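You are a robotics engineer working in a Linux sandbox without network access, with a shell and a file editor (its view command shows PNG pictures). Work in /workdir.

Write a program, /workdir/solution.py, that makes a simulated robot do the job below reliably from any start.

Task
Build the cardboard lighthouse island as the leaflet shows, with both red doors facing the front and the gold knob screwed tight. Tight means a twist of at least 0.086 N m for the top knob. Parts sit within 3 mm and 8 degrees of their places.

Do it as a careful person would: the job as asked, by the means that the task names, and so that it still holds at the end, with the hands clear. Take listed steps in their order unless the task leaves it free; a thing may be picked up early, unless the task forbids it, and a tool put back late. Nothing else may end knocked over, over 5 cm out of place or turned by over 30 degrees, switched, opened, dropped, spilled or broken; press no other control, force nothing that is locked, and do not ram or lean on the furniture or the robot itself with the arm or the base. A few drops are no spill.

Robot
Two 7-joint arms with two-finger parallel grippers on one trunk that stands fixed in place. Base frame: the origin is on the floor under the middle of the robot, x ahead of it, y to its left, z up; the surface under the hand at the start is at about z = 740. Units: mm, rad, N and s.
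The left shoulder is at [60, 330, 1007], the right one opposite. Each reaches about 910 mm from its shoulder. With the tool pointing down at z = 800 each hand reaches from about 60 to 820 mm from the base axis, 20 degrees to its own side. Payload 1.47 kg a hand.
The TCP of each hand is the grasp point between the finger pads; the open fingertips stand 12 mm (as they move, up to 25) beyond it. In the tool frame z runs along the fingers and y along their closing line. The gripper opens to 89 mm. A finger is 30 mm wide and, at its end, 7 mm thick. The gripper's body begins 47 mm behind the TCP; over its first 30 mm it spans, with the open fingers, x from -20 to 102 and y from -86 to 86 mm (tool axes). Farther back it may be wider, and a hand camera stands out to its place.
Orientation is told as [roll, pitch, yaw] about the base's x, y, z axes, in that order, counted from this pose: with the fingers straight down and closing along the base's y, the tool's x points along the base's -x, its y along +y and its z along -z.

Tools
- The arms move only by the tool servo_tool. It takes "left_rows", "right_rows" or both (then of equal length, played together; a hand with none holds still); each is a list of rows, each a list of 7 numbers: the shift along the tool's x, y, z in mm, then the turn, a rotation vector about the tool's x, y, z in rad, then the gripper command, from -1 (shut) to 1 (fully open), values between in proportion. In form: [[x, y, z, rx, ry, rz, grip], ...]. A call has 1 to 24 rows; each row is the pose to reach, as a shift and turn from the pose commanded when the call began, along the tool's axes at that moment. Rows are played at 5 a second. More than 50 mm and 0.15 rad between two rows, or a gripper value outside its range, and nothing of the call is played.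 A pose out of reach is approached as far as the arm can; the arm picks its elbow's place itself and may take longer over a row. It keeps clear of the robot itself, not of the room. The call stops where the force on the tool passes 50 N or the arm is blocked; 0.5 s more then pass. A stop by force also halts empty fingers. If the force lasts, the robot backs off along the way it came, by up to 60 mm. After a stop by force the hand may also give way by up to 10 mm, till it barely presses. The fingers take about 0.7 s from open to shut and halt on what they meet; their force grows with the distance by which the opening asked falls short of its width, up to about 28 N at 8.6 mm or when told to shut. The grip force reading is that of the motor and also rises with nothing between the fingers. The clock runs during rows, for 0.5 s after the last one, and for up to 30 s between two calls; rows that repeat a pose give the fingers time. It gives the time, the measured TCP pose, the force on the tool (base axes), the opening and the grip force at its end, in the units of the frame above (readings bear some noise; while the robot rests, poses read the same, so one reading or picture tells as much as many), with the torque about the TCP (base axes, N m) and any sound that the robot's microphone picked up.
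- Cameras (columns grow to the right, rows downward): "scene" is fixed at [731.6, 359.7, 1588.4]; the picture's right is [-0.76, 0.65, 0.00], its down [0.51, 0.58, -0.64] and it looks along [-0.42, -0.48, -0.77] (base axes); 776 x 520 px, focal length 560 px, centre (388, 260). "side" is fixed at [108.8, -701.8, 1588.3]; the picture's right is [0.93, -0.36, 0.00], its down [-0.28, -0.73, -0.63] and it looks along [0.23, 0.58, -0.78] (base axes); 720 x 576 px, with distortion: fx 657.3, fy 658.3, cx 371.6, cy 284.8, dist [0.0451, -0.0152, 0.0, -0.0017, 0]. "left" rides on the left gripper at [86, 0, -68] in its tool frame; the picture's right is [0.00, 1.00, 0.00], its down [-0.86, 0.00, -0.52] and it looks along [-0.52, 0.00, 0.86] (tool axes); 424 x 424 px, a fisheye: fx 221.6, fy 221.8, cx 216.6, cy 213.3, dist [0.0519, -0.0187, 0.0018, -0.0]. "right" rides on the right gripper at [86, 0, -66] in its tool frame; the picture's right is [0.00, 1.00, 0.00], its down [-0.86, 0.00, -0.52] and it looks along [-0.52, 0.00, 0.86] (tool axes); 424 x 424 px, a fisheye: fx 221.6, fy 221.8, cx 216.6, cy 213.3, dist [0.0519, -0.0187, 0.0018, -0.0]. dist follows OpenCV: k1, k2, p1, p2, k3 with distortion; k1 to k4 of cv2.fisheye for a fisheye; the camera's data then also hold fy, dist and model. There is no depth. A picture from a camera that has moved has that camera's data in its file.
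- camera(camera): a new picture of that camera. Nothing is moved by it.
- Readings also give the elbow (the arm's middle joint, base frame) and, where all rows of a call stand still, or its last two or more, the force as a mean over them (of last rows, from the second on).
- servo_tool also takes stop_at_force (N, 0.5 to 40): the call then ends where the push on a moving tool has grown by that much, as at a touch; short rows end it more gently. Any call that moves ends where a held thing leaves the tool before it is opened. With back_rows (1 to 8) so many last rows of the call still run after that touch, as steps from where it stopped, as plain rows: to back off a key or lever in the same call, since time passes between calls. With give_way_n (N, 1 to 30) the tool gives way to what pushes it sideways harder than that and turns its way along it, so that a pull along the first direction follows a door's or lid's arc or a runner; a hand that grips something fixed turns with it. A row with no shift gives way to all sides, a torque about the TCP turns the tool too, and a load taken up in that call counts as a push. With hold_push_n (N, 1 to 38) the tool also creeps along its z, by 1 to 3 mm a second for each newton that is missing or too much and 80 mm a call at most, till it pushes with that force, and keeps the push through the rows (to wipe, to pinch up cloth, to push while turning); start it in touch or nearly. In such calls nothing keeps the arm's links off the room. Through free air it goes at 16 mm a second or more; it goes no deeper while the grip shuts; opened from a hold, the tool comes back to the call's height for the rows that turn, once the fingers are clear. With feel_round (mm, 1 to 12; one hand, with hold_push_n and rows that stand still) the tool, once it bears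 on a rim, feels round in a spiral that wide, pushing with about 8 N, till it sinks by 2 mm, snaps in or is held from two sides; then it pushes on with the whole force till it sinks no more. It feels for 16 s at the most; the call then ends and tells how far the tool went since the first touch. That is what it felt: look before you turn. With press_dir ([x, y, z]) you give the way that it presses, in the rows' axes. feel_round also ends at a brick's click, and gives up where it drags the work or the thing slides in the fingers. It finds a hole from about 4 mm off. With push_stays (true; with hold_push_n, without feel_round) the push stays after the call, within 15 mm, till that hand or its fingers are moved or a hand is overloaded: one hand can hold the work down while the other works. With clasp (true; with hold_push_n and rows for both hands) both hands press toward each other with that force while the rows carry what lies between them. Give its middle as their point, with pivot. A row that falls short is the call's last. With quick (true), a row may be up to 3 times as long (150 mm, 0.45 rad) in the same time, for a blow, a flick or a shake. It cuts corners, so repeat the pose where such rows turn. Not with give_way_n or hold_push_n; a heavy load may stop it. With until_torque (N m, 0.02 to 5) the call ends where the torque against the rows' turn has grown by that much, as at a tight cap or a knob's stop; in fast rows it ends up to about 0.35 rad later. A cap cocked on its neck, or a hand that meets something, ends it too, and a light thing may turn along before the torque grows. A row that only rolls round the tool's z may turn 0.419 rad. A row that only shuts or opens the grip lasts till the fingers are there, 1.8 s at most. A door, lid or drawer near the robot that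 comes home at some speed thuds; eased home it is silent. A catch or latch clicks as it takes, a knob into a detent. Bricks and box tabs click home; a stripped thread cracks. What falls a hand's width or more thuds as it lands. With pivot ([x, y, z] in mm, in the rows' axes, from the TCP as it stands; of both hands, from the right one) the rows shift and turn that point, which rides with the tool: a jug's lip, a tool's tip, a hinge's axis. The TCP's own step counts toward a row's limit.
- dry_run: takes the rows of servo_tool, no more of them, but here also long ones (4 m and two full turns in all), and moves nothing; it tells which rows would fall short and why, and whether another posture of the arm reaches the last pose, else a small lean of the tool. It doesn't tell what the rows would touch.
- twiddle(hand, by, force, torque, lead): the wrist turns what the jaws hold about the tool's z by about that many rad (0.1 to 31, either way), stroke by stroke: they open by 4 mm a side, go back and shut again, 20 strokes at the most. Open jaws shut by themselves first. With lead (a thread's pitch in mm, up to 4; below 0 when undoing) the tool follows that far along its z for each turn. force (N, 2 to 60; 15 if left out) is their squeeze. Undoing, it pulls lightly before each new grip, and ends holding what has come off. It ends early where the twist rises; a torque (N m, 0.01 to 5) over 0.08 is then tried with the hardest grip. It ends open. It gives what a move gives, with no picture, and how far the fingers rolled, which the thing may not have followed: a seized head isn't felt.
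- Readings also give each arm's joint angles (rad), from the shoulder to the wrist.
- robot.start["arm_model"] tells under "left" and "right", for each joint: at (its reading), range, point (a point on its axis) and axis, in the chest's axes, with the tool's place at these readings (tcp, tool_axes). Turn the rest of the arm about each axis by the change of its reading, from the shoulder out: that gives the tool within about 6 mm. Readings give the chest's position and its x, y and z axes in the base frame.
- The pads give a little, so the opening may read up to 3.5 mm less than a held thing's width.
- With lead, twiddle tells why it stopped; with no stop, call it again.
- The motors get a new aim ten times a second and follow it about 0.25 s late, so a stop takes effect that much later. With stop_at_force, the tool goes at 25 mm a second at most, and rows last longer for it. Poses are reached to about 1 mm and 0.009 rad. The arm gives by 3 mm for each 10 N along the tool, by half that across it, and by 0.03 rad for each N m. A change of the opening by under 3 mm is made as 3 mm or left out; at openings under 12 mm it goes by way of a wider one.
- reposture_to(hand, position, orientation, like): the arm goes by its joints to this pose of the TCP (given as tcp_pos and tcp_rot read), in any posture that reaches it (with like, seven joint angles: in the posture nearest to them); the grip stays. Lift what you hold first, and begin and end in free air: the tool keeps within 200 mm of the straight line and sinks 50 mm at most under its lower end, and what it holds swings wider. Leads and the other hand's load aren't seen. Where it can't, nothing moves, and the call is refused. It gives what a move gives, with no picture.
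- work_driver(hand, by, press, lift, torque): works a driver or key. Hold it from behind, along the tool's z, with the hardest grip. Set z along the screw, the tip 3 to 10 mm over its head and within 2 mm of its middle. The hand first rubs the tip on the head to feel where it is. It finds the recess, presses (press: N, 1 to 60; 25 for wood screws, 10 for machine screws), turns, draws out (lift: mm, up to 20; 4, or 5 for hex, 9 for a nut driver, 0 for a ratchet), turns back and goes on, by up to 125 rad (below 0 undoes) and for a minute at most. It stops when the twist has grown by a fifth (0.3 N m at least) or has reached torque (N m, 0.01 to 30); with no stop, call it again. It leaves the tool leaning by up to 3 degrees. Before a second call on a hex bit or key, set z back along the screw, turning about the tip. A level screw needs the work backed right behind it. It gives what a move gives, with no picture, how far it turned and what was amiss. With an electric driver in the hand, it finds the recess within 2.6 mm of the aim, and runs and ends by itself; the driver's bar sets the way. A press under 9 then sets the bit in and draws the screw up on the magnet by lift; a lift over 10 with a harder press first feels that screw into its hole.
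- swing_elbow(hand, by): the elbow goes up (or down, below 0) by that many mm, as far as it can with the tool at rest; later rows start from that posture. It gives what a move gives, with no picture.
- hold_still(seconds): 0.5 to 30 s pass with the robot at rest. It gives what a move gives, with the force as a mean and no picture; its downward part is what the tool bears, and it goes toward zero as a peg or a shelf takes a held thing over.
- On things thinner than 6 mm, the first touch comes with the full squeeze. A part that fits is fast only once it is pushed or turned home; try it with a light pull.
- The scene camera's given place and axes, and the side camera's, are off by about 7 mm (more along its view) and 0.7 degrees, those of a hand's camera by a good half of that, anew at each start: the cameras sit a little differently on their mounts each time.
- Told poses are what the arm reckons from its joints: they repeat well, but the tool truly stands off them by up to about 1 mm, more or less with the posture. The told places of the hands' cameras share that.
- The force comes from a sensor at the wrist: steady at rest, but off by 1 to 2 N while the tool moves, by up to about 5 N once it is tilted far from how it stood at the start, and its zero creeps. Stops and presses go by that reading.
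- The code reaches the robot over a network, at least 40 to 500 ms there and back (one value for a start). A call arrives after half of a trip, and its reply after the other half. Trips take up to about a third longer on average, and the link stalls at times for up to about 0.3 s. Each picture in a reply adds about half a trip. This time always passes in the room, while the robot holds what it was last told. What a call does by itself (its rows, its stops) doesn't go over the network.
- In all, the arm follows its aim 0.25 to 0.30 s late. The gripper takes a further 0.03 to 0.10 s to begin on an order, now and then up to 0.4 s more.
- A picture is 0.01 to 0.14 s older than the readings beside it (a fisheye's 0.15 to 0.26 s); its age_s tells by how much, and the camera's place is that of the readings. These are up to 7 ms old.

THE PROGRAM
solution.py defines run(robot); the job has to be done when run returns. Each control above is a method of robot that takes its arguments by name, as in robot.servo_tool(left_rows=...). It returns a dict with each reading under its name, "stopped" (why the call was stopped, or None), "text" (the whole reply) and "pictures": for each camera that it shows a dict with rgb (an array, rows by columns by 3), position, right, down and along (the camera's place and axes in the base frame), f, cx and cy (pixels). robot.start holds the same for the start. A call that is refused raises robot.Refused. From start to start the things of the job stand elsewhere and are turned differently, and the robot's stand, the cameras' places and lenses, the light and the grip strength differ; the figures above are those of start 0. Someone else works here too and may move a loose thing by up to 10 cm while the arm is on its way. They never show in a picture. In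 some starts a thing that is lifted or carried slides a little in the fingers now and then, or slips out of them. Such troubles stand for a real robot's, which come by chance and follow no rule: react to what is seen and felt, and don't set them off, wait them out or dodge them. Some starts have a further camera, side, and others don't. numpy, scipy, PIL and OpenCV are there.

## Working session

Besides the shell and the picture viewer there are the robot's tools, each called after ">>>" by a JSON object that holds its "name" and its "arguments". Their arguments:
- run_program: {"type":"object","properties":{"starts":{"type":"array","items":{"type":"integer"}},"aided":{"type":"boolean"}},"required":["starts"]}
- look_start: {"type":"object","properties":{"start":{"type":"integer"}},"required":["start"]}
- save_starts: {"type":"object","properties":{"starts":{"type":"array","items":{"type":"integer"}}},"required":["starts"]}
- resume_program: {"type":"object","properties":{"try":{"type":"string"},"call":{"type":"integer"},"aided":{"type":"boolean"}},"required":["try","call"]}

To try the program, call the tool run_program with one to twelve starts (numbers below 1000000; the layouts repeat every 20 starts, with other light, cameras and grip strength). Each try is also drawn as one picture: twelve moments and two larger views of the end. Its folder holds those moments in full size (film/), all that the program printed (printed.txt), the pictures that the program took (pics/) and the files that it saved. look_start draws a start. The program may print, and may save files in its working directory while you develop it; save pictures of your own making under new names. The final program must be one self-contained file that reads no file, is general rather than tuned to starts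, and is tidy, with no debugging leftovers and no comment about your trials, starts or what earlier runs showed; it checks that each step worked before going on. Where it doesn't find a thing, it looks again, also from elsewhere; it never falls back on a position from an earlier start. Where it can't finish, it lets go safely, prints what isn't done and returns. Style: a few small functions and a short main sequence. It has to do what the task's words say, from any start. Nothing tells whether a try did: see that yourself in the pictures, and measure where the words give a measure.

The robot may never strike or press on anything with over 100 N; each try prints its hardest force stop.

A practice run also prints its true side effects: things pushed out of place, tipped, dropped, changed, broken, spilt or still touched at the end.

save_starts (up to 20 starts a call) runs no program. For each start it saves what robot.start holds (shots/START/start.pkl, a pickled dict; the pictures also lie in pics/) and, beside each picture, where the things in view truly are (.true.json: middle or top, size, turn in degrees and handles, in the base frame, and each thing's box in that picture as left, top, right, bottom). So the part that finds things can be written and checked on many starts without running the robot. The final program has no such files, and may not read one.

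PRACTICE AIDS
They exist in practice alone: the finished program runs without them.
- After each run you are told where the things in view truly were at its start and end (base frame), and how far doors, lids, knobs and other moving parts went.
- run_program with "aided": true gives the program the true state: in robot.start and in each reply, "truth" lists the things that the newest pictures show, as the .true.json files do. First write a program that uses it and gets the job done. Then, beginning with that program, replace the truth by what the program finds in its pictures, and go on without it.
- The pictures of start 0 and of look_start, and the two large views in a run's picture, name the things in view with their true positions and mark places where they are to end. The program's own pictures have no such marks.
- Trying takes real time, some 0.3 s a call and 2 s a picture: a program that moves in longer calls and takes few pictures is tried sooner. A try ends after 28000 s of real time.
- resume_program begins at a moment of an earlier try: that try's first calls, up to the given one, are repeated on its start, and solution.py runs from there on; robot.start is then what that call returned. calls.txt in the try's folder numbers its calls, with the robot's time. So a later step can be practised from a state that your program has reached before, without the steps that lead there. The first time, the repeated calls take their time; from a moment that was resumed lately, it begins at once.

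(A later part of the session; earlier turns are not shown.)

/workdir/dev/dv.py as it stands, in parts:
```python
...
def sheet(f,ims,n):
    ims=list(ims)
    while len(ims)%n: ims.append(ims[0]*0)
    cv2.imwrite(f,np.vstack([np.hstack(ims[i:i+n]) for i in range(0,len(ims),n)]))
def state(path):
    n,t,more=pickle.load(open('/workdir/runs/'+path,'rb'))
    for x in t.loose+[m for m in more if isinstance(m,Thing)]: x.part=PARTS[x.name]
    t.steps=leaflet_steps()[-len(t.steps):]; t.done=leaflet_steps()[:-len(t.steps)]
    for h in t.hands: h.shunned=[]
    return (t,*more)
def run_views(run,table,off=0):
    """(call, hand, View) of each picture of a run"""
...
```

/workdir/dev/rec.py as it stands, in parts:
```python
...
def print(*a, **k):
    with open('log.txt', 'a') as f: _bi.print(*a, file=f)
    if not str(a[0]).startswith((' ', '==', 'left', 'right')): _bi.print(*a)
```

>>> {"name": "run_program", "arguments": {"starts": [113,120,122,124,127,129,136,138]}}

```text
start 113: the program ran to its end; ended at 2245 s after 729 calls; force stops 0; side effects: none; picture: runs/036_start113/film.png
truly, at the start (base frame, mm): tower foot middle [408.0, 98.0, 759.0], turned 76.0 degrees; large white drum middle [490.0, 185.0, 757.0], turned -90.0 degrees; large red drum middle [278.0, -295.0, 757.0], turned -77.0 degrees; middle white drum middle [490.0, -295.0, 757.0], turned -90.0 degrees; middle red drum middle [363.0, 239.0, 757.0], turned 98.0 degrees; small white drum middle [405.0, 185.0, 757.0], turned -90.0 degrees; small red drum middle [405.0, -359.0, 757.0], turned 47.0 degrees; gallery disc middle [297.0, 150.0, 755.0], turned -4.0 degrees; lantern drum middle [292.0, -439.0, 759.0], turned -179.0 degrees; tower roof middle [513.0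, 74.0, 757.0], turned 75.0 degrees; cottage middle [429.0, -277.0, 761.0], turned -67.0 degrees; cottage roof middle [385.0, -474.0, 755.0], turned 50.0 degrees; chimney pot middle [532.0, 236.0, 757.0], turned -117.0 degrees; chimney pot middle [298.0, -197.0, 757.0], turned -42.0 degrees; fir tree middle [604.0, -221.0, 765.0], turned -138.0 degrees; fir tree middle [478.0, -421.0, 777.0], turned 177.0 degrees
truly, at the end (base frame, mm): tower foot middle [496.0, -42.0, 791.0], turned -90.0 degrees; large white drum middle [496.0, -43.0, 809.0], turned -133.0 degrees; large red drum middle [496.0, -43.0, 825.0], turned -13.0 degrees; middle white drum middle [496.0, -43.0, 841.0], turned -24.0 degrees; middle red drum middle [496.0, -43.0, 857.0], turned 22.0 degrees; small white drum middle [496.0, -43.0, 873.0], turned -92.0 degrees; small red drum middle [496.0, -42.0, 889.0], turned -6.0 degrees; gallery disc middle [496.0, -42.0, 903.0], turned -14.0 degrees; lantern drum middle [496.0, -42.0, 919.0], turned -103.0 degrees; tower roof middle [496.0, -42.0, 937.0], turned 27.0 degrees; cottage middle [518.0, -141.0, 793.0], turned -90.0 degrees; cottage roof middle [518.0, -141.0, 813.0], turned -90.0 degrees; chimney pot middle [532.0, 236.0, 757.0], turned -117.0 degrees; chimney pot middle [298.0, -197.0, 757.0], turned -42.0 degrees; fir tree middle [478.0, -92.0, 797.0], turned 126.0 degrees; fir tree middle [440.0, -87.0, 797.0], turned -5.0 degrees
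Trouble with the tower roof: the tower roof is no longer where it was.
Trouble with the fir tree: the fir tree slipped out.
Trouble with the fir tree: the fir tree had to be drawn into the open.
Trouble with the fir tree: the fir tree had to be drawn into the open.
Trouble with the fir tree: the fir tree had to be drawn into the open.
Trouble with the fir tree: the fir tree had to be drawn into the open.
Trouble with the fir tree: the fir tree had to be drawn into the open.
Trouble with the fir tree: the fir tree had to be drawn into the open.
Trouble with the fir tree: the fir tree had to be drawn into the open.
Trouble with the fir tree: the fir tree had to be drawn into the open.
Trouble with the fir tree: the fir tree had to be drawn into the open.
Trouble with the fir tree: the fir tree had to be drawn into the open.
Trouble with the fir tree: the fir tree had to be drawn into the open.
Trouble with the fir tree: the fir tree had to be drawn into the open.
Stopping: the fir tree had to be drawn into the open. Not done: fir tree, chimney pot, chimney pot

start 120: the program ran to its end; ended at 1738 s after 674 calls; force stops 0; side effects: none; picture: runs/036_start120/film.png
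truly, at the start (base frame, mm): tower foot middle [355.0, 90.0, 759.0], turned -20.0 degrees; large white drum middle [440.0, 185.0, 757.0], turned -90.0 degrees; large red drum middle [270.0, -295.0, 757.0], turned -90.0 degrees; middle white drum middle [419.0, -294.0, 757.0], turned 101.0 degrees; middle red drum middle [251.0, 89.0, 757.0], turned -180.0 degrees; small white drum middle [352.0, 223.0, 757.0], turned -13.0 degrees; small red drum middle [379.0, -376.0, 757.0], turned 125.0 degrees; gallery disc middle [270.0, 185.0, 755.0], turned -90.0 degrees; lantern drum middle [267.0, -434.0, 759.0], turned -111.0 degrees; tower roof middle [440.0, 85.0, 757.0], turned -90.0 degrees; cottage middle [341.0, -289.0, 761.0], turned -92.0 degrees; cottage roof middle [443.0, -432.0, 757.0], turned -75.0 degrees; chimney pot middle [497.0, 188.0, 757.0], turned -171.0 degrees; chimney pot middle [237.0, -217.0, 757.0], turned -67.0 degrees; fir tree middle [525.0, -300.0, 783.0], turned -90.0 degrees; fir tree middle [609.0, -406.0, 777.0], turned 12.0 degrees
truly, at the end (base frame, mm): tower foot middle [449.0, -45.0, 791.0], turned -90.0 degrees; large white drum middle [449.0, -45.0, 809.0], turned -114.0 degrees; large red drum middle [449.0, -45.0, 825.0], turned -32.0 degrees; middle white drum middle [449.0, -45.0, 841.0], turned 175.0 degrees; middle red drum middle [449.0, -45.0, 857.0], turned -168.0 degrees; small white drum middle [449.0, -45.0, 873.0], turned -22.0 degrees; small red drum middle [449.0, -45.0, 889.0], turned 113.0 degrees; gallery disc middle [449.0, -45.0, 903.0], turned -106.0 degrees; lantern drum middle [449.0, -45.0, 919.0], turned -85.0 degrees; tower roof middle [449.0, -45.0, 937.0], turned -106.0 degrees; cottage middle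 [469.0, -143.0, 793.0], turned -91.0 degrees; cottage roof middle [469.0, -143.0, 813.0], turned -91.0 degrees; chimney pot middle [469.0, -128.0, 829.0], turned 176.0 degrees; chimney pot middle [469.0, -158.0, 829.0], turned -180.0 degrees; fir tree middle [392.0, -87.0, 797.0], turned -175.0 degrees; fir tree middle [411.0, -142.0, 797.0], turned 56.0 degrees
Trouble with the sail: the sail doesn't go on.
Trouble with the sail: the sail is no longer where it was.
Trouble with the sail: the sail had to be drawn into the open.
Trouble with the fir tree: the fir tree cannot be set as it is held.
The lighthouse island is built.

start 122: the program ran to its end; ended at 2926 s after 1113 calls; force stops 0; side effects: none; picture: runs/036_start122/film.png
truly, at the start (base frame, mm): tower foot middle [455.0, 190.0, 759.0], turned -20.0 degrees; large white drum middle [519.0, 332.0, 757.0], turned -45.0 degrees; large red drum middle [332.0, -38.0, 757.0], turned 107.0 degrees; middle white drum middle [552.0, -218.0, 757.0], turned -161.0 degrees; middle red drum middle [352.0, 165.0, 757.0], turned 19.0 degrees; small white drum middle [436.0, 311.0, 757.0], turned -58.0 degrees; small red drum middle [424.0, -300.0, 757.0], turned -15.0 degrees; gallery disc middle [370.0, 285.0, 755.0], turned -90.0 degrees; lantern drum middle [314.0, -258.0, 759.0], turned -131.0 degrees; tower roof middle [540.0, 185.0, 757.0], turned -90.0 degrees; cottage middle [454.0, -226.0, 761.0], turned -154.0 degrees; cottage roof middle [524.0, -330.0, 757.0], turned 46.0 degrees; chimney pot middle [645.0, 276.0, 757.0], turned 147.0 degrees; chimney pot middle [403.0, -77.0, 757.0], turned 75.0 degrees; fir tree middle [625.0, -200.0, 783.0], turned -90.0 degrees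; fir tree middle [370.0, -284.0, 777.0], turned -23.0 degrees
truly, at the end (base frame, mm): tower foot middle [546.0, 60.0, 791.0], turned -89.0 degrees; large white drum middle [545.0, 60.0, 809.0], turned -73.0 degrees; large red drum middle [545.0, 60.0, 825.0], turned -33.0 degrees; middle white drum middle [545.0, 60.0, 841.0], turned -170.0 degrees; middle red drum middle [546.0, 60.0, 857.0], turned 13.0 degrees; small white drum middle [545.0, 60.0, 873.0], turned -59.0 degrees; small red drum middle [546.0, 60.0, 889.0], turned 58.0 degrees; gallery disc middle [546.0, 60.0, 903.0], turned -107.0 degrees; lantern drum middle [546.0, 60.0, 919.0], turned -90.0 degrees; tower roof middle [546.0, 60.0, 937.0], turned -105.0 degrees; cottage middle [569.0, -38.0, 793.0], turned -89.0 degrees; cottage roof middle [524.0, -330.0, 757.0], turned 46.0 degrees; chimney pot middle [645.0, 276.0, 757.0], turned 147.0 degrees; chimney pot middle [403.0, -77.0, 757.0], turned 75.0 degrees; fir tree middle [625.0, -200.0, 783.0], turned -90.0 degrees; fir tree middle [370.0, -284.0, 777.0], turned -23.0 degrees
Trouble with the middle white drum: the middle white drum is no longer where it was.
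Trouble with the cottage: the cottage slipped out.
Trouble with the sail: the sail doesn't go on.
Trouble with the sail: the sail is no longer where it was.
Trouble with the sail: the sail is nowhere to be seen.
Trouble with the sail: the fingers did not close on the sail.
Trouble with the sail: the fingers did not close on the sail.
Trouble with the sail: the sail is no longer where it was.
Trouble with the sail: the sail is no longer where it was.
Trouble with the sail: no hand reaches the sail.
Trouble with the sail: the sail is no longer where it was.
Trouble with the sail: the sail is no longer where it was.
Trouble with the sail: the sail is no longer where it was.
Trouble with the sail: the sail is nowhere to be seen.
Stopping: the sail is nowhere to be seen. Not done: sail, cottage roof, fir tree, fir tree, chimney pot, chimney pot

start 124: the program ran to its end; ended at 3218 s after 1257 calls; force stops 0; side effects: none; picture: runs/036_start124/film.png
truly, at the start (base frame, mm): tower foot middle [467.0, 208.0, 759.0], turned 162.0 degrees; large white drum middle [512.0, 314.0, 757.0], turned 74.0 degrees; large red drum middle [353.0, -166.0, 757.0], turned -58.0 degrees; middle white drum middle [373.0, -68.0, 757.0], turned -85.0 degrees; middle red drum middle [378.0, 154.0, 757.0], turned 119.0 degrees; small white drum middle [662.0, 265.0, 757.0], turned -7.0 degrees; small red drum middle [325.0, -375.0, 753.0], turned 34.0 degrees; gallery disc middle [388.0, 311.0, 755.0], turned -17.0 degrees; lantern drum middle [436.0, -298.0, 759.0], turned 84.0 degrees; tower roof middle [540.0, 185.0, 757.0], turned -90.0 degrees; cottage middle [455.0, -227.0, 761.0], turned 2.0 degrees; cottage roof middle [565.0, -261.0, 757.0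], turned 178.0 degrees; chimney pot middle [593.0, 324.0, 757.0], turned -6.0 degrees; chimney pot middle [640.0, -78.0, 757.0], turned 121.0 degrees; fir tree middle [699.0, -246.0, 777.0], turned -168.0 degrees; fir tree middle [717.0, -341.0, 777.0], turned -7.0 degrees
truly, at the end (base frame, mm): tower foot middle [550.0, 57.0, 791.0], turned -93.0 degrees; large white drum middle [549.0, 57.0, 809.0], turned 48.0 degrees; large red drum middle [549.0, 56.0, 825.0], turned -32.0 degrees; middle white drum middle [549.0, 56.0, 841.0], turned -20.0 degrees; middle red drum middle [549.0, 57.0, 857.0], turned 115.0 degrees; small white drum middle [549.0, 57.0, 873.0], turned -37.0 degrees; small red drum middle [550.0, 57.0, 889.0], turned 148.0 degrees; gallery disc middle [549.0, 57.0, 903.0], turned -47.0 degrees; lantern drum middle [549.0, 56.0, 919.0], turned 121.0 degrees; tower roof middle [549.0, 56.0, 937.0], turned -90.0 degrees; cottage middle [568.0, -42.0, 793.0], turned -92.0 degrees; cottage roof middle [568.0, -41.0, 813.0], turned 88.0 degrees; chimney pot middle [568.0, -27.0, 829.0], turned -97.0 degrees; chimney pot middle [568.0, -57.0, 829.0], turned -113.0 degrees; fir tree middle [493.0, 16.0, 797.0], turned 101.0 degrees; fir tree middle [510.0, -40.0, 797.0], turned 45.0 degrees
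Trouble with the tower roof: the tower roof is no longer where it was.
Trouble with the boat: the boat had to be moved to a freer spot.
Trouble with the sail: the sail is not at its place.
The boat is off its pegs.
Trouble with the sail: no hand reaches the sail.
Trouble with the sail: the sail had to be drawn into the open.
Trouble with the sail: the sail had to be drawn into the open.
Trouble with the sail: the sail is no longer where it was.
Trouble with the sail: the sail is no longer where it was.
Trouble with the sail: the sail is no longer where it was.
Trouble with the sail: the sail is no longer where it was.
Trouble with the sail: the sail is nowhere to be seen.
Trouble with the sail: the sail is no longer where it was.
Trouble with the sail: no hand reaches the sail.
Trouble with the fir tree: the fir tree slipped out.
The lighthouse island is built.

start 127: the program ran to its end; ended at 1982 s after 669 calls; force stops 0; side effects: none; picture: runs/036_start127/film.png
truly, at the start (base frame, mm): tower foot middle [465.0, 118.0, 759.0], turned -171.0 degrees; large white drum middle [523.0, 210.0, 757.0], turned -64.0 degrees; large red drum middle [345.0, -254.0, 757.0], turned -7.0 degrees; middle white drum middle [548.0, -234.0, 757.0], turned 83.0 degrees; middle red drum middle [385.0, 79.0, 757.0], turned 16.0 degrees; small white drum middle [544.0, 129.0, 757.0], turned 126.0 degrees; small red drum middle [418.0, -361.0, 757.0], turned 176.0 degrees; gallery disc middle [370.0, 235.0, 755.0], turned -90.0 degrees; lantern drum middle [494.0, -377.0, 759.0], turned -28.0 degrees; tower roof middle [621.0, 275.0, 757.0], turned 111.0 degrees; cottage middle [438.0, -219.0, 761.0], turned 20.0 degrees; cottage roof middle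 [696.0, -350.0, 757.0], turned -47.0 degrees; chimney pot middle [382.0, 287.0, 757.0], turned -92.0 degrees; chimney pot middle [640.0, -207.0, 757.0], turned 32.0 degrees; fir tree middle [539.0, -297.0, 777.0], turned 112.0 degrees; fir tree middle [625.0, -305.0, 783.0], turned -90.0 degrees
truly, at the end (base frame, mm): tower foot middle [545.0, 12.0, 791.0], turned -89.0 degrees; large white drum middle [545.0, 11.0, 809.0], turned -61.0 degrees; large red drum middle [544.0, 11.0, 825.0], turned 64.0 degrees; middle white drum middle [545.0, 11.0, 841.0], turned 115.0 degrees; middle red drum middle [545.0, 12.0, 857.0], turned 48.0 degrees; small white drum middle [545.0, 11.0, 873.0], turned 129.0 degrees; small red drum middle [545.0, 11.0, 889.0], turned -163.0 degrees; gallery disc middle [545.0, 11.0, 903.0], turned -58.0 degrees; lantern drum middle [545.0, 11.0, 919.0], turned 1.0 degrees; tower roof middle [545.0, 11.0, 937.0], turned 93.0 degrees; cottage middle [568.0, -87.0, 793.0], turned -89.0 degrees; cottage roof middle [696.0, -350.0, 757.0], turned -47.0 degrees; chimney pot middle [382.0, 287.0, 757.0], turned -92.0 degrees; chimney pot middle [640.0, -207.0, 757.0], turned 32.0 degrees; fir tree middle [539.0, -297.0, 777.0], turned 112.0 degrees; fir tree middle [626.0, -305.0, 783.0], turned -90.0 degrees
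Trouble with the middle red drum: the middle red drum is no longer where it was.
Trouble with the gold knob: the gold knob slipped out.
Trouble with the sail: the sail slipped out.
Trouble with the sail: the sail is no longer where it was.
Trouble with the sail: the sail had to be drawn into the open.
Trouble with the sail: the fingers did not close on the sail.
Trouble with the sail: the right hand didn't arrive (stopped in row 3 (right hand): the held thing left the tool; the commanded pose is now the measured one).
Trouble with the sail: the fingers did not close on the sail.
Trouble with the sail: the right hand didn't arrive (stopped in row 2 (right hand): the held thing left the tool; the commanded pose is now the measured one).
Trouble with the sail: the sail had to be drawn into the open.
Trouble with the sail: the sail had to be drawn into the open.
Trouble with the sail: the sail had to be drawn into the open.
Trouble with the sail: the sail had to be drawn into the open.
Trouble with the sail: the sail had to be drawn into the open.
Stopping: the sail had to be drawn into the open. Not done: sail, cottage roof, fir tree, fir tree, chimney pot, chimney pot

start 129: the program ran to its end; ended at 2825 s after 1058 calls; force stops 0; side effects: none; picture: runs/036_start129/film.png
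truly, at the start (base frame, mm): tower foot middle [397.0, 97.0, 759.0], turned -98.0 degrees; large white drum middle [499.0, 103.0, 757.0], turned -176.0 degrees; large red drum middle [295.0, -330.0, 757.0], turned -179.0 degrees; middle white drum middle [490.0, -345.0, 757.0], turned -90.0 degrees; middle red drum middle [320.0, 35.0, 757.0], turned -90.0 degrees; small white drum middle [562.0, 181.0, 757.0], turned 121.0 degrees; small red drum middle [377.0, -478.0, 757.0], turned 106.0 degrees; gallery disc middle [442.0, 179.0, 755.0], turned -111.0 degrees; lantern drum middle [280.0, -513.0, 759.0], turned -85.0 degrees; tower roof middle [362.0, 178.0, 757.0], turned 89.0 degrees; cottage middle [391.0, -325.0, 761.0], turned 140.0 degrees; cottage roof middle [430.0, -409.0, 757.0], turned 169.0 degrees; chimney pot middle [330.0, -14.0, 757.0], turned 74.0 degrees; chimney pot middle [346.0, -261.0, 757.0], turned -14.0 degrees; fir tree middle [575.0, -350.0, 783.0], turned -90.0 degrees; fir tree middle [307.0, -454.0, 777.0], turned -174.0 degrees
truly, at the end (base frame, mm): tower foot middle [501.0, -91.0, 791.0], turned -92.0 degrees; large white drum middle [501.0, -91.0, 809.0], turned 162.0 degrees; large red drum middle [501.0, -91.0, 825.0], turned -159.0 degrees; middle white drum middle [501.0, -91.0, 841.0], turned 17.0 degrees; middle red drum middle [501.0, -91.0, 857.0], turned -139.0 degrees; small white drum middle [501.0, -91.0, 873.0], turned 90.0 degrees; small red drum middle [501.0, -91.0, 889.0], turned 111.0 degrees; gallery disc middle [501.0, -91.0, 903.0], turned -137.0 degrees; lantern drum middle [501.0, -91.0, 919.0], turned 15.0 degrees; tower roof middle [501.0, -91.0, 937.0], turned 75.0 degrees; cottage middle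 [520.0, -190.0, 793.0], turned -92.0 degrees; cottage roof middle [430.0, -409.0, 757.0], turned 169.0 degrees; chimney pot middle [330.0, -14.0, 757.0], turned 74.0 degrees; chimney pot middle [346.0, -261.0, 757.0], turned -14.0 degrees; fir tree middle [575.0, -349.0, 783.0], turned -90.0 degrees; fir tree middle [307.0, -454.0, 777.0], turned -174.0 degrees
Trouble with the buoy: the buoy lies wrongly in the fingers.
Trouble with the buoy: the buoy is no longer where it was.
Trouble with the sail: the sail slipped out.
Trouble with the sail: the sail is nowhere to be seen.
Trouble with the sail: the sail is no longer where it was.
Trouble with the sail: the sail is nowhere to be seen.
Trouble with the sail: the sail is nowhere to be seen.
Trouble with the sail: the sail is nowhere to be seen.
Trouble with the sail: the sail is nowhere to be seen.
Trouble with the sail: the fingers did not close on the sail.
Trouble with the sail: the fingers did not close on the sail.
Trouble with the sail: the fingers did not close on the sail.
Trouble with the sail: the fingers did not close on the sail.
Trouble with the sail: the fingers did not close on the sail.
Stopping: the fingers did not close on the sail. Not done: sail, cottage roof, fir tree, fir tree, chimney pot, chimney pot

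start 136: the program ran to its end; ended at 1316 s after 561 calls; force stops 0; side effects: none; picture: runs/036_start136/film.png
truly, at the start (base frame, mm): tower foot middle [505.0, 140.0, 759.0], turned -20.0 degrees; large white drum middle [701.0, 287.0, 757.0], turned 3.0 degrees; large red drum middle [382.0, -94.0, 757.0], turned 15.0 degrees; middle white drum middle [566.0, -226.0, 757.0], turned 176.0 degrees; middle red drum middle [410.0, 171.0, 757.0], turned -4.0 degrees; small white drum middle [497.0, 218.0, 757.0], turned 161.0 degrees; small red drum middle [426.0, -365.0, 757.0], turned 41.0 degrees; gallery disc middle [420.0, 235.0, 755.0], turned -90.0 degrees; lantern drum middle [557.0, -428.0, 755.0], turned 28.0 degrees; tower roof middle [398.0, 93.0, 757.0], turned -133.0 degrees; cottage middle [482.0, -221.0, 761.0], turned 0.0 degrees; cottage roof middle [748.0, -320.0, 757.0], turned 171.0 degrees; chimney pot middle [644.0, 221.0, 757.0], turned -132.0 degrees; chimney pot middle [411.0, -169.0, 757.0], turned -31.0 degrees; fir tree middle [638.0, -219.0, 777.0], turned 103.0 degrees; fir tree middle [732.0, -377.0, 777.0], turned 80.0 degrees
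truly, at the end (base frame, mm): tower foot middle [598.0, 7.0, 791.0], turned -90.0 degrees; large white drum middle [598.0, 7.0, 809.0], turned -28.0 degrees; large red drum middle [598.0, 7.0, 825.0], turned 72.0 degrees; middle white drum middle [598.0, 8.0, 841.0], turned -5.0 degrees; middle red drum middle [598.0, 7.0, 857.0], turned -19.0 degrees; small white drum middle [597.0, 7.0, 873.0], turned 150.0 degrees; small red drum middle [598.0, 7.0, 889.0], turned 132.0 degrees; gallery disc middle [598.0, 7.0, 903.0], turned -106.0 degrees; lantern drum middle [598.0, 8.0, 919.0], turned 150.0 degrees; tower roof middle [598.0, 7.0, 937.0], turned -128.0 degrees; cottage middle [619.0, -91.0, 793.0], turned -90.0 degrees; cottage roof middle [619.0, -91.0, 813.0], turned 89.0 degrees; chimney pot middle [620.0, -76.0, 829.0], turned 170.0 degrees; chimney pot middle [619.0, -106.0, 829.0], turned -105.0 degrees; fir tree middle [542.0, -37.0, 797.0], turned 39.0 degrees; fir tree middle [561.0, -91.0, 797.0], turned 96.0 degrees
Trouble with the cottage roof: the cottage roof lies wrongly in the fingers.
Trouble with the cottage roof: the cottage roof slipped out.
Trouble with the chimney pot: the chimney pot is no longer where it was.
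The lighthouse island is built.

start 138: the program ran to its end; ended at 2594 s after 993 calls; force stops 0; side effects: none; picture: runs/036_start138/film.png
truly, at the start (base frame, mm): tower foot middle [505.0, 90.0, 759.0], turned -20.0 degrees; large white drum middle [611.0, 211.0, 757.0], turned -55.0 degrees; large red drum middle [376.0, -268.0, 757.0], turned -153.0 degrees; middle white drum middle [590.0, -295.0, 757.0], turned -90.0 degrees; middle red drum middle [420.0, 85.0, 757.0], turned -90.0 degrees; small white drum middle [505.0, 185.0, 757.0], turned -90.0 degrees; small red drum middle [679.0, -477.0, 753.0], turned -167.0 degrees; gallery disc middle [398.0, 182.0, 755.0], turned -164.0 degrees; lantern drum middle [452.0, -462.0, 759.0], turned -166.0 degrees; tower roof middle [606.0, 69.0, 757.0], turned 42.0 degrees; cottage middle [489.0, -318.0, 761.0], turned -53.0 degrees; cottage roof middle [576.0, -414.0, 757.0], turned 62.0 degrees; chimney pot middle [670.0, 148.0, 757.0], turned 123.0 degrees; chimney pot middle [445.0, -187.0, 757.0], turned -117.0 degrees; fir tree middle [675.0, -300.0, 783.0], turned -90.0 degrees; fir tree middle [751.0, -469.0, 768.0], turned 95.0 degrees
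truly, at the end (base frame, mm): tower foot middle [598.0, -40.0, 791.0], turned -90.0 degrees; large white drum middle [598.0, -40.0, 809.0], turned -73.0 degrees; large red drum middle [597.0, -40.0, 825.0], turned -166.0 degrees; middle white drum middle [598.0, -41.0, 841.0], turned -95.0 degrees; middle red drum middle [598.0, -41.0, 857.0], turned -121.0 degrees; small white drum middle [598.0, -41.0, 873.0], turned -120.0 degrees; small red drum middle [597.0, -41.0, 889.0], turned -48.0 degrees; gallery disc middle [598.0, -41.0, 903.0], turned -178.0 degrees; lantern drum middle [598.0, -40.0, 919.0], turned -115.0 degrees; tower roof middle [598.0, -41.0, 937.0], turned 54.0 degrees; cottage middle [619.0, -139.0, 793.0], turned -90.0 degrees; cottage roof middle [619.0, -139.0, 813.0], turned -90.0 degrees; chimney pot middle [619.0, -124.0, 829.0], turned 100.0 degrees; chimney pot middle [619.0, -154.0, 829.0], turned 170.0 degrees; fir tree middle [541.0, -84.0, 797.0], turned -55.0 degrees; fir tree middle [561.0, -138.0, 797.0], turned 159.0 degrees
Trouble with the tower foot: the tower foot slipped out.
Trouble with the boat: the boat slipped out.
Trouble with the sail: the sail slipped out.
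Trouble with the sail: the sail had to be drawn into the open.
Trouble with the sail: the sail is no longer where it was.
Trouble with the sail: the sail had to be drawn into the open.
Trouble with the sail: the sail had to be drawn into the open.
Trouble with the sail: no hand reaches the sail.
Trouble with the chimney pot: the chimney pot slipped out.
The lighthouse island is built.
```

```bash
cd /workdir/runs; ls -d 03[4-9]*; for s in 120 122; do echo "#### $s"; sed -n '/== sail/,/== cottage roof/p' 036_start$s/log.txt | grep -v "  board " | cut -c1-170 | head -150; done
```

```text
034_start113
036_start113
036_start120
036_start122
036_start124
036_start127
036_start129
036_start136
036_start138
#### 120
== sail 371 985
      again cottage roof 0.59>0.71 [0.02 0.33 0.  ]
      again fir tree 0.61>0.66 [ 0.5  -0.1  -0.07]
      again sail 0.55>0.47 [-0.1  -0.95  0.57]
   plan None right cost -0.1 match 0.47 lean 3 wound 81 [ 0.  0. 79.] [ 525.  -424.5  800.2] tilt 3
   SLIDE sail (0, 0, 10) 0
      grip 6 6.1 26.2 [-0.8, -0.5, -0.1]
      weight 0.3
      held 0.61/0.61 [ 0.4 -0.   0.4  0.5 -0.2 -0. ] 6.1
      push left 15.6 lowest -1.0 meets 15.6 [0.21 0.65] [-0.7, -0.9, 4.1]
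      held 0.67/0.67 [-0.2 -0.1 -0.2  0.4 -0.6 -0. ] 6.1
      stuck at 15.7 > 15.6 meets 15.6 [0.48 0.13]
      push left 15.6 lowest -1.0 meets 15.6 [ 1.31 -0.3 ] [-0.8, -0.9, 3.9]
      held 0.65/0.65 [-0.   0.  -0.  -0.   0.1 -0. ] 6.1
      stuck at 15.6 > 15.6 meets 15.6 [ 1.48 -0.92]
      push left 15.6 lowest -1.0 meets 15.6 [0.9  0.39] [-0.7, -0.9, 3.8]
      held 0.62/0.62 [ 0.1  0.   0.1 -0.  -0.  -0. ] 6.1
      stuck at 15.7 > 15.6 meets 15.6 [2.61 0.73]
      push left 15.4 lowest -1.0 meets 15.6 [1.24 0.75] [-1.5, -0.7, 5.8]
      held 0.66/0.66 [-0.1  0.  -0.1 -0.  -0.  -0. ] 6.1
      stuck at 15.5 > 15.6 meets 15.6 [2.07 1.99]
      push left 15.5 lowest -1.0 meets 15.6 [1.14 0.18] [-1.4, -1.1, 6.0]
      held 0.72/0.72 [-0.2 -0.  -0.2  0.1 -0.7 -0. ] 6.1
      stuck at 15.5 > 15.6 meets 15.6 [0.13 0.27]
      push left 15.6 lowest -1.0 meets 15.6 [2.27 0.17] [-0.7, -0.3, 4.5]
      held 0.65/0.65 [ 0.1 -0.   0.1  0.1 -0.  -0. ] 6.1
      stuck at 15.5 > 15.6 meets 15.6 [ 1.63 -0.16]
      push left 15.5 lowest -1.0 meets 15.6 [1.36 0.41] [-1.4, -0.8, 7.7]
      held 0.57/0.57 [ 0.1  0.   0.1 -0.  -0.1 -0. ] 6.1
      stuck at 15.4 > 15.6 meets 15.6 [ 2.4  -1.15]
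      push left 15.4 lowest -1.0 meets 15.6 [1.07 0.69] [-1.5, -1.3, 7.8]
      held 0.55/0.55 [ 0.1  0.   0.1 -0.  -0.1 -0. ] 6.1
      stuck at 15.4 > 15.6 meets 15.6 [3.53 1.24]
      push left 15.8 lowest -1.0 meets 15.6 [1.03 0.61] [-1.3, -0.8, 7.4]
      held 0.55/0.55 [-0.1  0.  -0.1 -0.  -0.2 -0. ] 6.1
      stuck at 15.6 > 15.6 meets 15.6 [3.09 2.14]
      push left 15.2 lowest -1.0 meets 15.6 [1.05 0.71] [-1.0, -1.1, 7.0]
      held 0.54/0.54 [-0.  0. -0. -0. -0.  0.] 6.1
      stuck at 15.4 > 15.6 meets 15.6 [1.4  3.02]
      push left 15.4 lowest -1.0 meets 15.6 [1.33 0.44] [-1.4, -0.9, 7.6]
      held 0.53/0.53 [-0.   0.  -0.  -0.1 -0.5 -0. ] 6.1
      stuck at 15.2 > 15.6 meets 15.6 [0.07 1.94]
      push left 15.4 lowest -1.0 meets 15.6 [1.37 1.13] [-2.3, -0.7, 7.5]
      held 0.49/0.49 [-0.1  0.1 -0.1 -0.3 -0.7 -0. ] 6.1
      stuck at 15.1 > 15.6 meets 15.6 [-0.81  0.68]
      push left 14.8 lowest -1.0 meets 15.6 [0.52 0.68] [-1.6, -0.3, 7.2]
      held 0.51/0.51 [ 0.2 -0.1  0.3 -0.  -0.  -0. ] 6.1
      stuck at 14.8 > 15.6 meets 15.6 [-0.83 -0.24]
      push left 16.0 lowest -1.0 meets 15.6 [0.78 0.66] [-2.3, -0.6, 7.7]
      held 0.46/0.46 [ 0.4 -0.   0.4  0.1  0.2  0. ] 6.1
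      stuck at 15.5 > 15.6 meets 15.6 [ 0.73 -1.13]
      push left 15.7 lowest -1.0 meets 15.6 [0.8  0.91] [-1.5, -1.0, 7.4]
      held 0.43/0.43 [-0.  -0.  -0.   0.2  0.4  0. ] 6.1
      stuck at 15.9 > 15.6 meets 15.6 [ 2.54 -0.3 ]
Trouble with the sail: the sail doesn't go on.
      seated 0.78 [ 0.52 -0.17 -0.04] [-0.18 -1.47 -0.52]
      seated 0.03 [ 0.2  -0.36  0.58] [-0.13 -0.34 -0.18]
      again sail 0.50>0.05 [1.24 1.34 0.03]
      new sail 0.48 [ 323.19 -384.38  750.44] 91
Trouble with the sail: the sail is no longer where it was.
      again sail 0.48>0.45 [ 0.13  0.7  -0.65]
      again cottage roof 0.71>0.58 [-0.39 -0.23 -0.01]
      seated 0.76 [ 0.38 -0.25  0.1 ] [ 0.03 -1.37 -0.41]
      seated 0.05 [ 0.29 -0.13  0.9 ] [ 1.97 -0.9   4.92]
      again sail 0.45>0.48 [-0.84  0.29  0.29]
   drag right [ 322.48 -383.38  775.85] [24.99 24.99  0.  ] [0. 0. 0.]
Trouble with the sail: the sail had to be drawn into the open.
      again cottage roof 0.58>0.59 [ 0.44 -0.13 -0.01]
      again chimney pot 0.65>0.57 [ 0.12 -0.2  -0.  ]
      new sail 0.48 [ 343.66 -364.03  750.99] 90
      seated 0.76 [ 0.6  -0.2  -0.04] [-0.23 -1.57 -0.59]
      seated 0.00 [-0.01  0.09  2.07] [-2.58  0.46 -5.71]
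      again sail 0.48>0.48 [-0.59  1.12 -0.45]
   plan hand_over right cost 3.0 match 0.48 lean 2 wound 97 [ 1.  0. 24.] [ 343.1 -362.9  750.5] tilt 90
      grip 6 6.1 25.8 [-0.6, -0.4, 0.4]
      held 0.64/0.64 [ 0.3 -0.1  0.1  0.1  1.2 -0.6] 6.1
      offered 0.24 [ 0.25  2.05 -2.6 ] [30, 63] 105 71
      grip 6 6.5 25.8 [0.2, -1.8, 2.0]
      held 0.70/0.70 [0.5 0.5 0.4 0.1 0.4 0. ] 6.1
      push left -0.5 lowest -1.0 meets 15.6 [ 0.15 -0.43] [0.0, 0.5, 2.5]
      seated 0.00 [-0.14  0.07  3.08] [-2.55  0.02  3.85]
      seated 0.66 [-0.21  1.21  2.33] [ 3.23 -1.91 -0.48]
== cottage roof 544 1420
#### 122
== sail 385 1060
      again sail 0.29>0.41 [-0.96 -0.63 -1.05]
   plan None right cost -0.1 match 0.41 lean 3 wound 95 [ 0.  0. 79.] [ 625.  -325.4  798.3] tilt 3
   SLIDE sail (0, 2, -10) 0
      grip 6 6.0 21.0 [-0.3, 0.1, -0.2]
      weight -0.2
      held 0.48/0.48 [ 0.7  0.4  0.7 -0.1  0.3  0. ] 6.0
      push left 14.7 lowest -1.0 meets 15.6 [1.14 0.55] [-1.1, -0.4, 3.8]
      held 0.48/0.48 [ 0.4  0.1  0.4 -0.1  0.4  0. ] 6.0
      stuck at 15.2 > 15.6 meets 15.6 [1.24 0.96]
      push left 15.6 lowest -1.0 meets 15.6 [ 1.52 -0.06] [-0.8, -0.6, 5.0]
      held 0.51/0.51 [ 0.3 -0.1  0.3 -0.   0.4  0. ] 6.0
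      stuck at 15.4 > 15.6 meets 15.6 [1.9 0.9]
      push left 15.5 lowest -1.0 meets 15.6 [1.06 0.06] [-0.2, -1.3, 5.4]
      held 0.47/0.47 [ 0.3 -0.   0.3  0.   0.4  0. ] 6.0
      stuck at 15.6 > 15.6 meets 15.6 [2.85 0.98]
      push left 15.5 lowest -1.0 meets 15.6 [ 1.27 -0.04] [-1.4, -1.3, 7.0]
      held 0.53/0.53 [ 0.1 -0.1  0.1  0.1  0.3 -0. ] 6.0
      stuck at 15.5 > 15.6 meets 15.6 [1.56 1.62]
      push left 15.7 lowest -1.0 meets 15.6 [1.54 0.4 ] [-0.7, -0.9, 6.6]
      held 0.49/0.49 [ 0.1 -0.   0.1 -0.   0.3  0. ] 6.0
      stuck at 15.6 > 15.6 meets 15.6 [1.59 1.8 ]
      push left 15.7 lowest -1.0 meets 15.6 [1.43 0.26] [-1.1, -0.7, 6.9]
      held 0.53/0.53 [ 0.   0.   0.   0.1  0.4 -0. ] 6.0
      stuck at 15.9 > 15.6 meets 15.6 [ 0.96 -0.45]
      push left 15.4 lowest -1.0 meets 15.6 [0.96 0.38] [-1.3, -0.4, 6.6]
      held 0.53/0.53 [ 0.1 -0.   0.1  0.1  0.4 -0. ] 6.0
      stuck at 15.4 > 15.6 meets 15.6 [ 1.18 -0.16]
      push left 15.7 lowest -1.0 meets 15.6 [1.67 0.48] [-0.5, -1.3, 6.7]
      held 0.52/0.52 [0.2 0.  0.2 0.  0.3 0. ] 6.0
      stuck at 15.7 > 15.6 meets 15.6 [4.59 1.16]
      push left 15.6 lowest -1.0 meets 15.6 [1.58 0.36] [-0.8, -1.0, 6.6]
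      held 0.51/0.51 [ 0.  -0.   0.   0.2  0.3 -0. ] 6.0
      stuck at 15.6 > 15.6 meets 15.6 [3.38 2.27]
      push left 15.6 lowest -1.0 meets 15.6 [0.83 0.31] [-0.9, -0.6, 7.1]
      held 0.57/0.57 [ 0.1  0.   0.1  0.1  0.4 -0. ] 6.0
      stuck at 15.7 > 15.6 meets 15.6 [1.73 2.94]
      push left 15.7 lowest -1.0 meets 15.6 [2.14 0.8 ] [-1.9, -1.0, 7.4]
      held 0.54/0.54 [ 0.1 -0.   0.1 -0.1  0.3  0. ] 6.0
      stuck at 15.5 > 15.6 meets 15.6 [0.53 2.96]
      push left 15.4 lowest -1.0 meets 15.6 [1.53 0.23] [-2.2, -1.7, 8.4]
      held 0.53/0.53 [-0.  -0.2 -0.   0.1  0.  -0. ] 6.0
      stuck at 15.5 > 15.6 meets 15.6 [-1.02 -0.11]
      push left 15.5 lowest -1.0 meets 15.6 [1.77 0.42] [-1.1, -1.0, 6.9]
      held 0.58/0.58 [ 0.1  0.2  0.1  0.1  0.3 -0. ] 6.0
      stuck at 15.5 > 15.6 meets 15.6 [ 0.58 -0.54]
      push left 15.5 lowest -1.0 meets 15.6 [0.37 0.35] [-0.8, -0.5, 6.7]
      held 0.56/0.56 [ 0.2  0.   0.1 -0.   0.5  0. ] 6.0
      stuck at 15.4 > 15.6 meets 15.6 [ 1.1  -1.85]
      push left 15.9 lowest -1.0 meets 15.6 [1.29 0.07] [-0.9, -1.1, 7.2]
      held 0.58/0.58 [ 0.3 -0.   0.3  0.2  0.6 -0. ] 6.0
      stuck at 15.7 > 15.6 meets 15.6 [ 3.01 -0.53]
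Trouble with the sail: the sail doesn't go on.
      seated 0.66 [0.27 0.38 0.04] [-0.17 -2.11 -0.39]
      seated 0.01 [ 0.12 -0.13  1.08] [-0.9  -0.67  0.86]
      again cottage roof 0.56>0.53 [ 0.28 -0.14 -0.  ]
      again sail 0.50>0.08 [ 0.18 -2.11  0.01]
Trouble with the sail: the sail is no longer where it was.
      again cottage roof 0.53>0.52 [-0.07  0.14 -0.  ]
      again fir tree 0.68>0.56 [0.2  1.49 0.31]
      again fir tree 0.47>0.58 [ 0.54  0.28 -0.59]
      again chimney pot 0.49>0.32 [-0.65 -0.21 -0.  ]
      new chimney pot 0.33 [403.47 -77.31 756.87] 0
      seated 0.68 [ 0.33  0.43 -0.08] [-0.33 -2.31 -0.32]
      seated 0.06 [-0.11  0.03  1.59] [-0.39  1.56  1.84]
      again chimney pot 0.33>0.61 [0.08 0.73 0.  ]
      again chimney pot 0.77>0.61 [-0.24  0.25 -0.  ]
      again chimney pot 0.61>0.41 [ 0.59 -0.46 -0.  ]
      again cottage roof 0.52>0.61 [0.27 0.04 0.  ]
      again fir tree 0.56>0.55 [ 0.39 -0.01 -0.25]
      again fir tree 0.58>0.54 [ 0.02 -0.45 -0.17]
      new chimney pot 0.43 [403.95 -76.95 758.67] 6
Trouble with the sail: the sail is nowhere to be seen.
      seated 0.66 [ 0.33  0.42 -0.3 ] [-0.28 -1.47 -0.49]
      seated 0.00 [-0.65 -0.18  0.76] [ 1.69  1.08 -3.47]
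      again chimney pot 0.43>0.65 [-0.28  0.46 -1.33]
      again chimney pot 0.61>0.65 [ 0.45 -0.16  0.  ]
      again chimney pot 0.65>0.46 [ 0.2  -0.84  0.  ]
      again cottage roof 0.61>0.52 [-0.29 -0.08  0.  ]
      again fir tree 0.55>0.48 [0.41 0.03 0.24]
      again fir tree 0.54>0.49 [-0.2  0.1 -0.2]
      new sail 0.29 [572.83 -36.36 804.69] 81
      again sail 0.29>0.25 [ 0.95 -0.33  0.55]
      new sail 0.25 [573.78 -36.68 805.24] 84
   plan hand_over right cost 3.6 match 0.25 lean 15 wound 305 [ 1. -0. 21.] [573.8 -36.7 805.2] tilt 84
      grip 6 0.0 17.9 [-0.1, 0.0, 0.4]
Trouble with the sail: the fingers did not close on the sail.
      seated 0.69 [ 0.42  0.27 -0.32] [-0.04 -1.7  -0.13]
      seated 0.09 [-0.01  0.71 -2.65] [1.54 0.08 5.47]
      again sail 0.25>0.26 [ 0.87 -0.45  0.65]
      new sail 0.26 [574.65 -37.13 805.89] 86
   plan hand_over right cost 4.6 match 0.26 lean 17 wound 305 [ 1. -0. 21.] [574.7 -37.1 805.9] tilt 86
      grip 6 0.0 18.3 [-0.1, -0.2, 0.0]
Trouble with the sail: the fingers did not close on the sail.
      seated 0.69 [0.27 0.39 0.18] [ 0.15 -2.46 -0.02]
      seated 0.11 [-0.45 -0.21  1.67] [-0.83 -0.69 -1.88]
      again sail 0.26>0.20 [0.11 0.17 0.11]
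Trouble with the sail: the sail is no longer where it was.
      again fir tree 0.49>0.45 [ 0.13 -0.63 -0.33]
      new sail 0.29 [605.79  52.43 770.66] 114
      seated 0.69 [ 0.24  0.62 -0.03] [-0.23 -2.27 -0.43]
      seated 0.00 [ 0.3   0.07 -0.99] [-4.69 -0.16  4.65]
      again sail 0.29>0.16 [-2.11 -1.48 -0.42]
Trouble with the sail: the sail is no longer where it was.
      seated 0.70 [ 0.4   0.46 -0.38] [-0.28 -1.68 -0.46]
      seated 0.00 [0.15 0.21 0.2 ] [ 0.18  0.71 -0.57]
      again chimney pot 0.46>0.64 [-0.38  0.78 -0.  ]
      again chimney pot 0.65>0.62 [-0.02  0.08 -0.  ]
      new sail 0.26 [697.04 204.11 793.3 ] 2
      again chimney pot 0.64>0.47 [ 0.65 -0.72  0.  ]
      again fir tree 0.45>0.50 [-0.12  0.53 -0.  ]
      again cottage roof 0.52>0.55 [ 0.   -0.05  0.  ]
      again fir tree 0.48>0.51 [-0.14 -0.1  -0.14]
      again chimney pot 0.62>0.69 [-0.2   0.19 -0.  ]
Trouble with the sail: no hand reaches the sail.
      seated 0.68 [0.29 0.5  0.06] [-0.28 -2.29 -0.48]
      seated 0.06 [ 0.09 -0.1   0.59] [ 1.75 -0.73  4.64]
      again chimney pot 0.69>0.63 [ 0.27 -0.17 -0.  ]
      again chimney pot 0.47>0.64 [-0.37  0.65 -0.  ]
      again chimney pot 0.64>0.49 [ 0.17 -0.98 -0.  ]
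      again fir tree 0.50>0.50 [ 0.13 -0.19  0.26]
      again cottage roof 0.55>0.58 [0.12 0.01 0.  ]
      again fir tree 0.51>0.50 [-0.26 -0.17  0.07]
      new sail 0.27 [516.91 114.88 789.13] 76
      again sail 0.27>0.09 [-0.35  1.29  0.2 ]
Trouble with the sail: the sail is no longer where it was.
      again chimney pot 0.63>0.62 [ 0.14 -0.06  0.  ]
      seated 0.67 [-0.06  0.49 -0.05] [-0.18 -1.33 -0.42]
      seated 0.01 [-0.16  0.19  0.66] [-2.36  0.84  1.23]
      again chimney pot 0.62>0.58 [-0.25 -0.13  0.  ]
      again chimney pot 0.49>0.61 [-0.27  1.18 -0.  ]
      again chimney pot 0.61>0.50 [ 0.18 -0.92 -0.  ]
      again fir tree 0.50>0.51 [0.02 0.16 0.19]
      again cottage roof 0.58>0.54 [-0.14 -0.01  0.  ]
      again fir tree 0.50>0.47 [-0.32  0.1  -0.25]
      new sail 0.42 [518.35 115.27 788.53] 158
      again sail 0.42>0.12 [-1.57 -1.03  0.05]
Trouble with the sail: the sail is no longer where it was.
      again chimney pot 0.58>0.61 [ 0.25  0.2  -0.  ]
      seated 0.69 [ 0.25  0.6  -0.4 ] [-0.2  -1.53 -0.64]
      seated 0.07 [ 0.36 -0.1  -3.89] [ 0.26 -1.55  3.45]
      again chimney pot 0.61>0.61 [-0.44  0.04 -0.  ]
      again chimney pot 0.50>0.66 [-0.1   0.75  0.  ]
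      new sail 0.27 [322.99 -12.53 779.69] 29
      again chimney pot 0.66>0.44 [ 0.03 -0.74 -0.  ]
      again sail 0.27>0.19 [ 0.1  -0.68  0.69]
      again fir tree 0.51>0.53 [-0.09 -0.02  0.02]
      again cottage roof 0.54>0.61 [0.17 0.01 0.  ]
      again fir tree 0.47>0.54 [0.31 0.05 0.54]
      new chimney pot 0.45 [404.21 -77.51 756.85] 0
```

```bash
cd /workdir/runs; ls 036_start122/film; cat ../dev/t32.py ../dev/t35.py ../dev/t34.py; for s in 113 122 124 127 129 138; do echo $s $(cat 036_start$s/states.txt | tail -7 | tr '\n' ';'); grep DROP 036_start$s/log.txt; done
```

```text
00_0s.png
01_47s.png
02_98s.png
03_259s.png
04_418s.png
05_646s.png
06_940s.png
07_1158s.png
08_1440s.png
09_2008s.png
10_2483s.png
11_2926s.png
from dv import *
run=sys.argv[1]; t,=state(f'{run}/state_20.pkl'); V=run_views(run,t); a,b=int(sys.argv[2]),int(sys.argv[3]); ims=[]
n=int(sys.argv[4]) if len(sys.argv)>4 else 4
for i,h,v in V:
    if a<=i<=b:
        im=v.rgb.clip(0,255).astype(np.uint8)[:,:,::-1].copy()[100:400,62:362]; im=cv2.resize(im,(380,380),interpolation=cv2.INTER_CUBIC); cv2.putText(im,f'{i} {h}',(3,15),0,.5,(0,255,255),1); ims.append(im)
sheet('/workdir/v/a.png',ims[:16],n)
# zoomed picture sheet: t35.py RUN a b [n] [x0 y0 size]
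from dv import *
run=sys.argv[1]; t,=state(f'{run}/state_20.pkl'); V=run_views(run,t); a,b=int(sys.argv[2]),int(sys.argv[3]); ims=[]
n=int(sys.argv[4]) if len(sys.argv)>4 else 4
x0,y0,s=map(int,sys.argv[5:8]) if len(sys.argv)>5 else (147,170,140)
for i,h,v in V:
    if a<=i<=b:
        im=v.rgb.clip(0,255).astype(np.uint8)[:,:,::-1].copy()[y0:y0+s,x0:x0+s]; im=cv2.resize(im,(380,380),interpolation=cv2.INTER_CUBIC); cv2.putText(im,f'{i} {h}',(3,15),0,.5,(0,255,255),1); ims.append(im)
sheet('/workdir/v/a.png',ims[:16],n)
# replay notice() on recorded views: t34.py RUN state name x y "[[ids],[ids]]"
from dv import *
import sol
run,k,name=sys.argv[1:4]; t,=state(f'{run}/state_{k}.pkl'); V=with_tan(run,t); p=np.array([float(sys.argv[4]),float(sys.argv[5]),770])
t.loose=[x for x in t.loose if x.name!=name]; ims=[]
for ids in eval(sys.argv[6]):
    vs=[v for i,m,v in V if i in ids]; r=170 if len(ids)>2 else 90; print(ids); t0=time.time()
    t.notice(vs,*np.add.outer(apply(inv(t.site),p)[:2],(-r,r)))
    for v in vs[:2]: ims.append(overlay(v,[(x.part,x.pose) for x in t.loose if x.name==name],3,p,120))
sheet('/workdir/v/a.png',ims,4)
113 9 325;8 344;7 360;6 382;5 404;4 421;3 468;
   DROP fir tree [ 404.84  -78.4  1017.59] board [ 465.12 -104.51  749.01] None
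122 12 230;11 249;10 267;9 305;8 324;7 341;6 385;
124 7 381;6 403;5 1123;4 1141;3 1162;2 1222;1 1237;
   DROP fir tree [510.22 -39.91 848.43] board [518.05  -3.81 749.19] None
127 12 244;11 271;10 293;9 374;8 392;7 411;6 432;
   DROP gold knob [ 505.66   -1.49 1004.67] board [514.47 -53.18 748.95] None
   DROP sail [ 514.51 -206.31  883.99] board [515.91 -51.71 748.95] None
129 12 227;11 254;10 275;9 311;8 410;7 426;6 445;
   DROP sail [ 408.23 -227.3   883.29] board [ 468.39 -151.36  748.63] None
138 7 412;6 432;5 849;4 871;3 895;2 920;1 937;
   DROP boat [ 516.73 -166.59  829.48] board [ 567.29 -101.5   748.83] None
   DROP sail [ 508.89 -179.57  881.15] board [ 566.91 -101.31  748.83] None
   DROP chimney pot [ 619.15 -163.55  879.85] board [ 567.19 -102.63  748.83] None
```

```bash
cd /workdir/dev; cat > t42.py <<'EOF'
# full pictures: t42.py RUN id id ... (nearest pictures at or after these calls)
from dv import *
run=sys.argv[1]; t,=state(f'{run}/state_20.pkl'); V=run_views(run,t); ims=[]
if '-' in sys.argv[2]:
    a,b=map(int,sys.argv[2].split('-')); sel=[x for x in V if a<=x[0]<=b][:int(sys.argv[3]) if len(sys.argv)>3 else 12]
else: sel=[next(x for x in V if x[0]>=int(a)) for a in sys.argv[2:]]
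for i,h,v in sel:
    im=v.rgb.clip(0,255).astype(np.uint8)[:,:,::-1].copy()[:340]; cv2.putText(im,f'{i} {h}',(3,15),0,.5,(0,255,255),1); ims.append(im)
sheet('/workdir/v/a.png',ims,4); print([x[0] for x in sel])
EOF
python3 t42.py 036_start122 470-560 16
```

```text
[473, 475, 479, 481, 487, 489, 491, 495, 498, 504, 508, 510, 514, 518, 522, 526]
```

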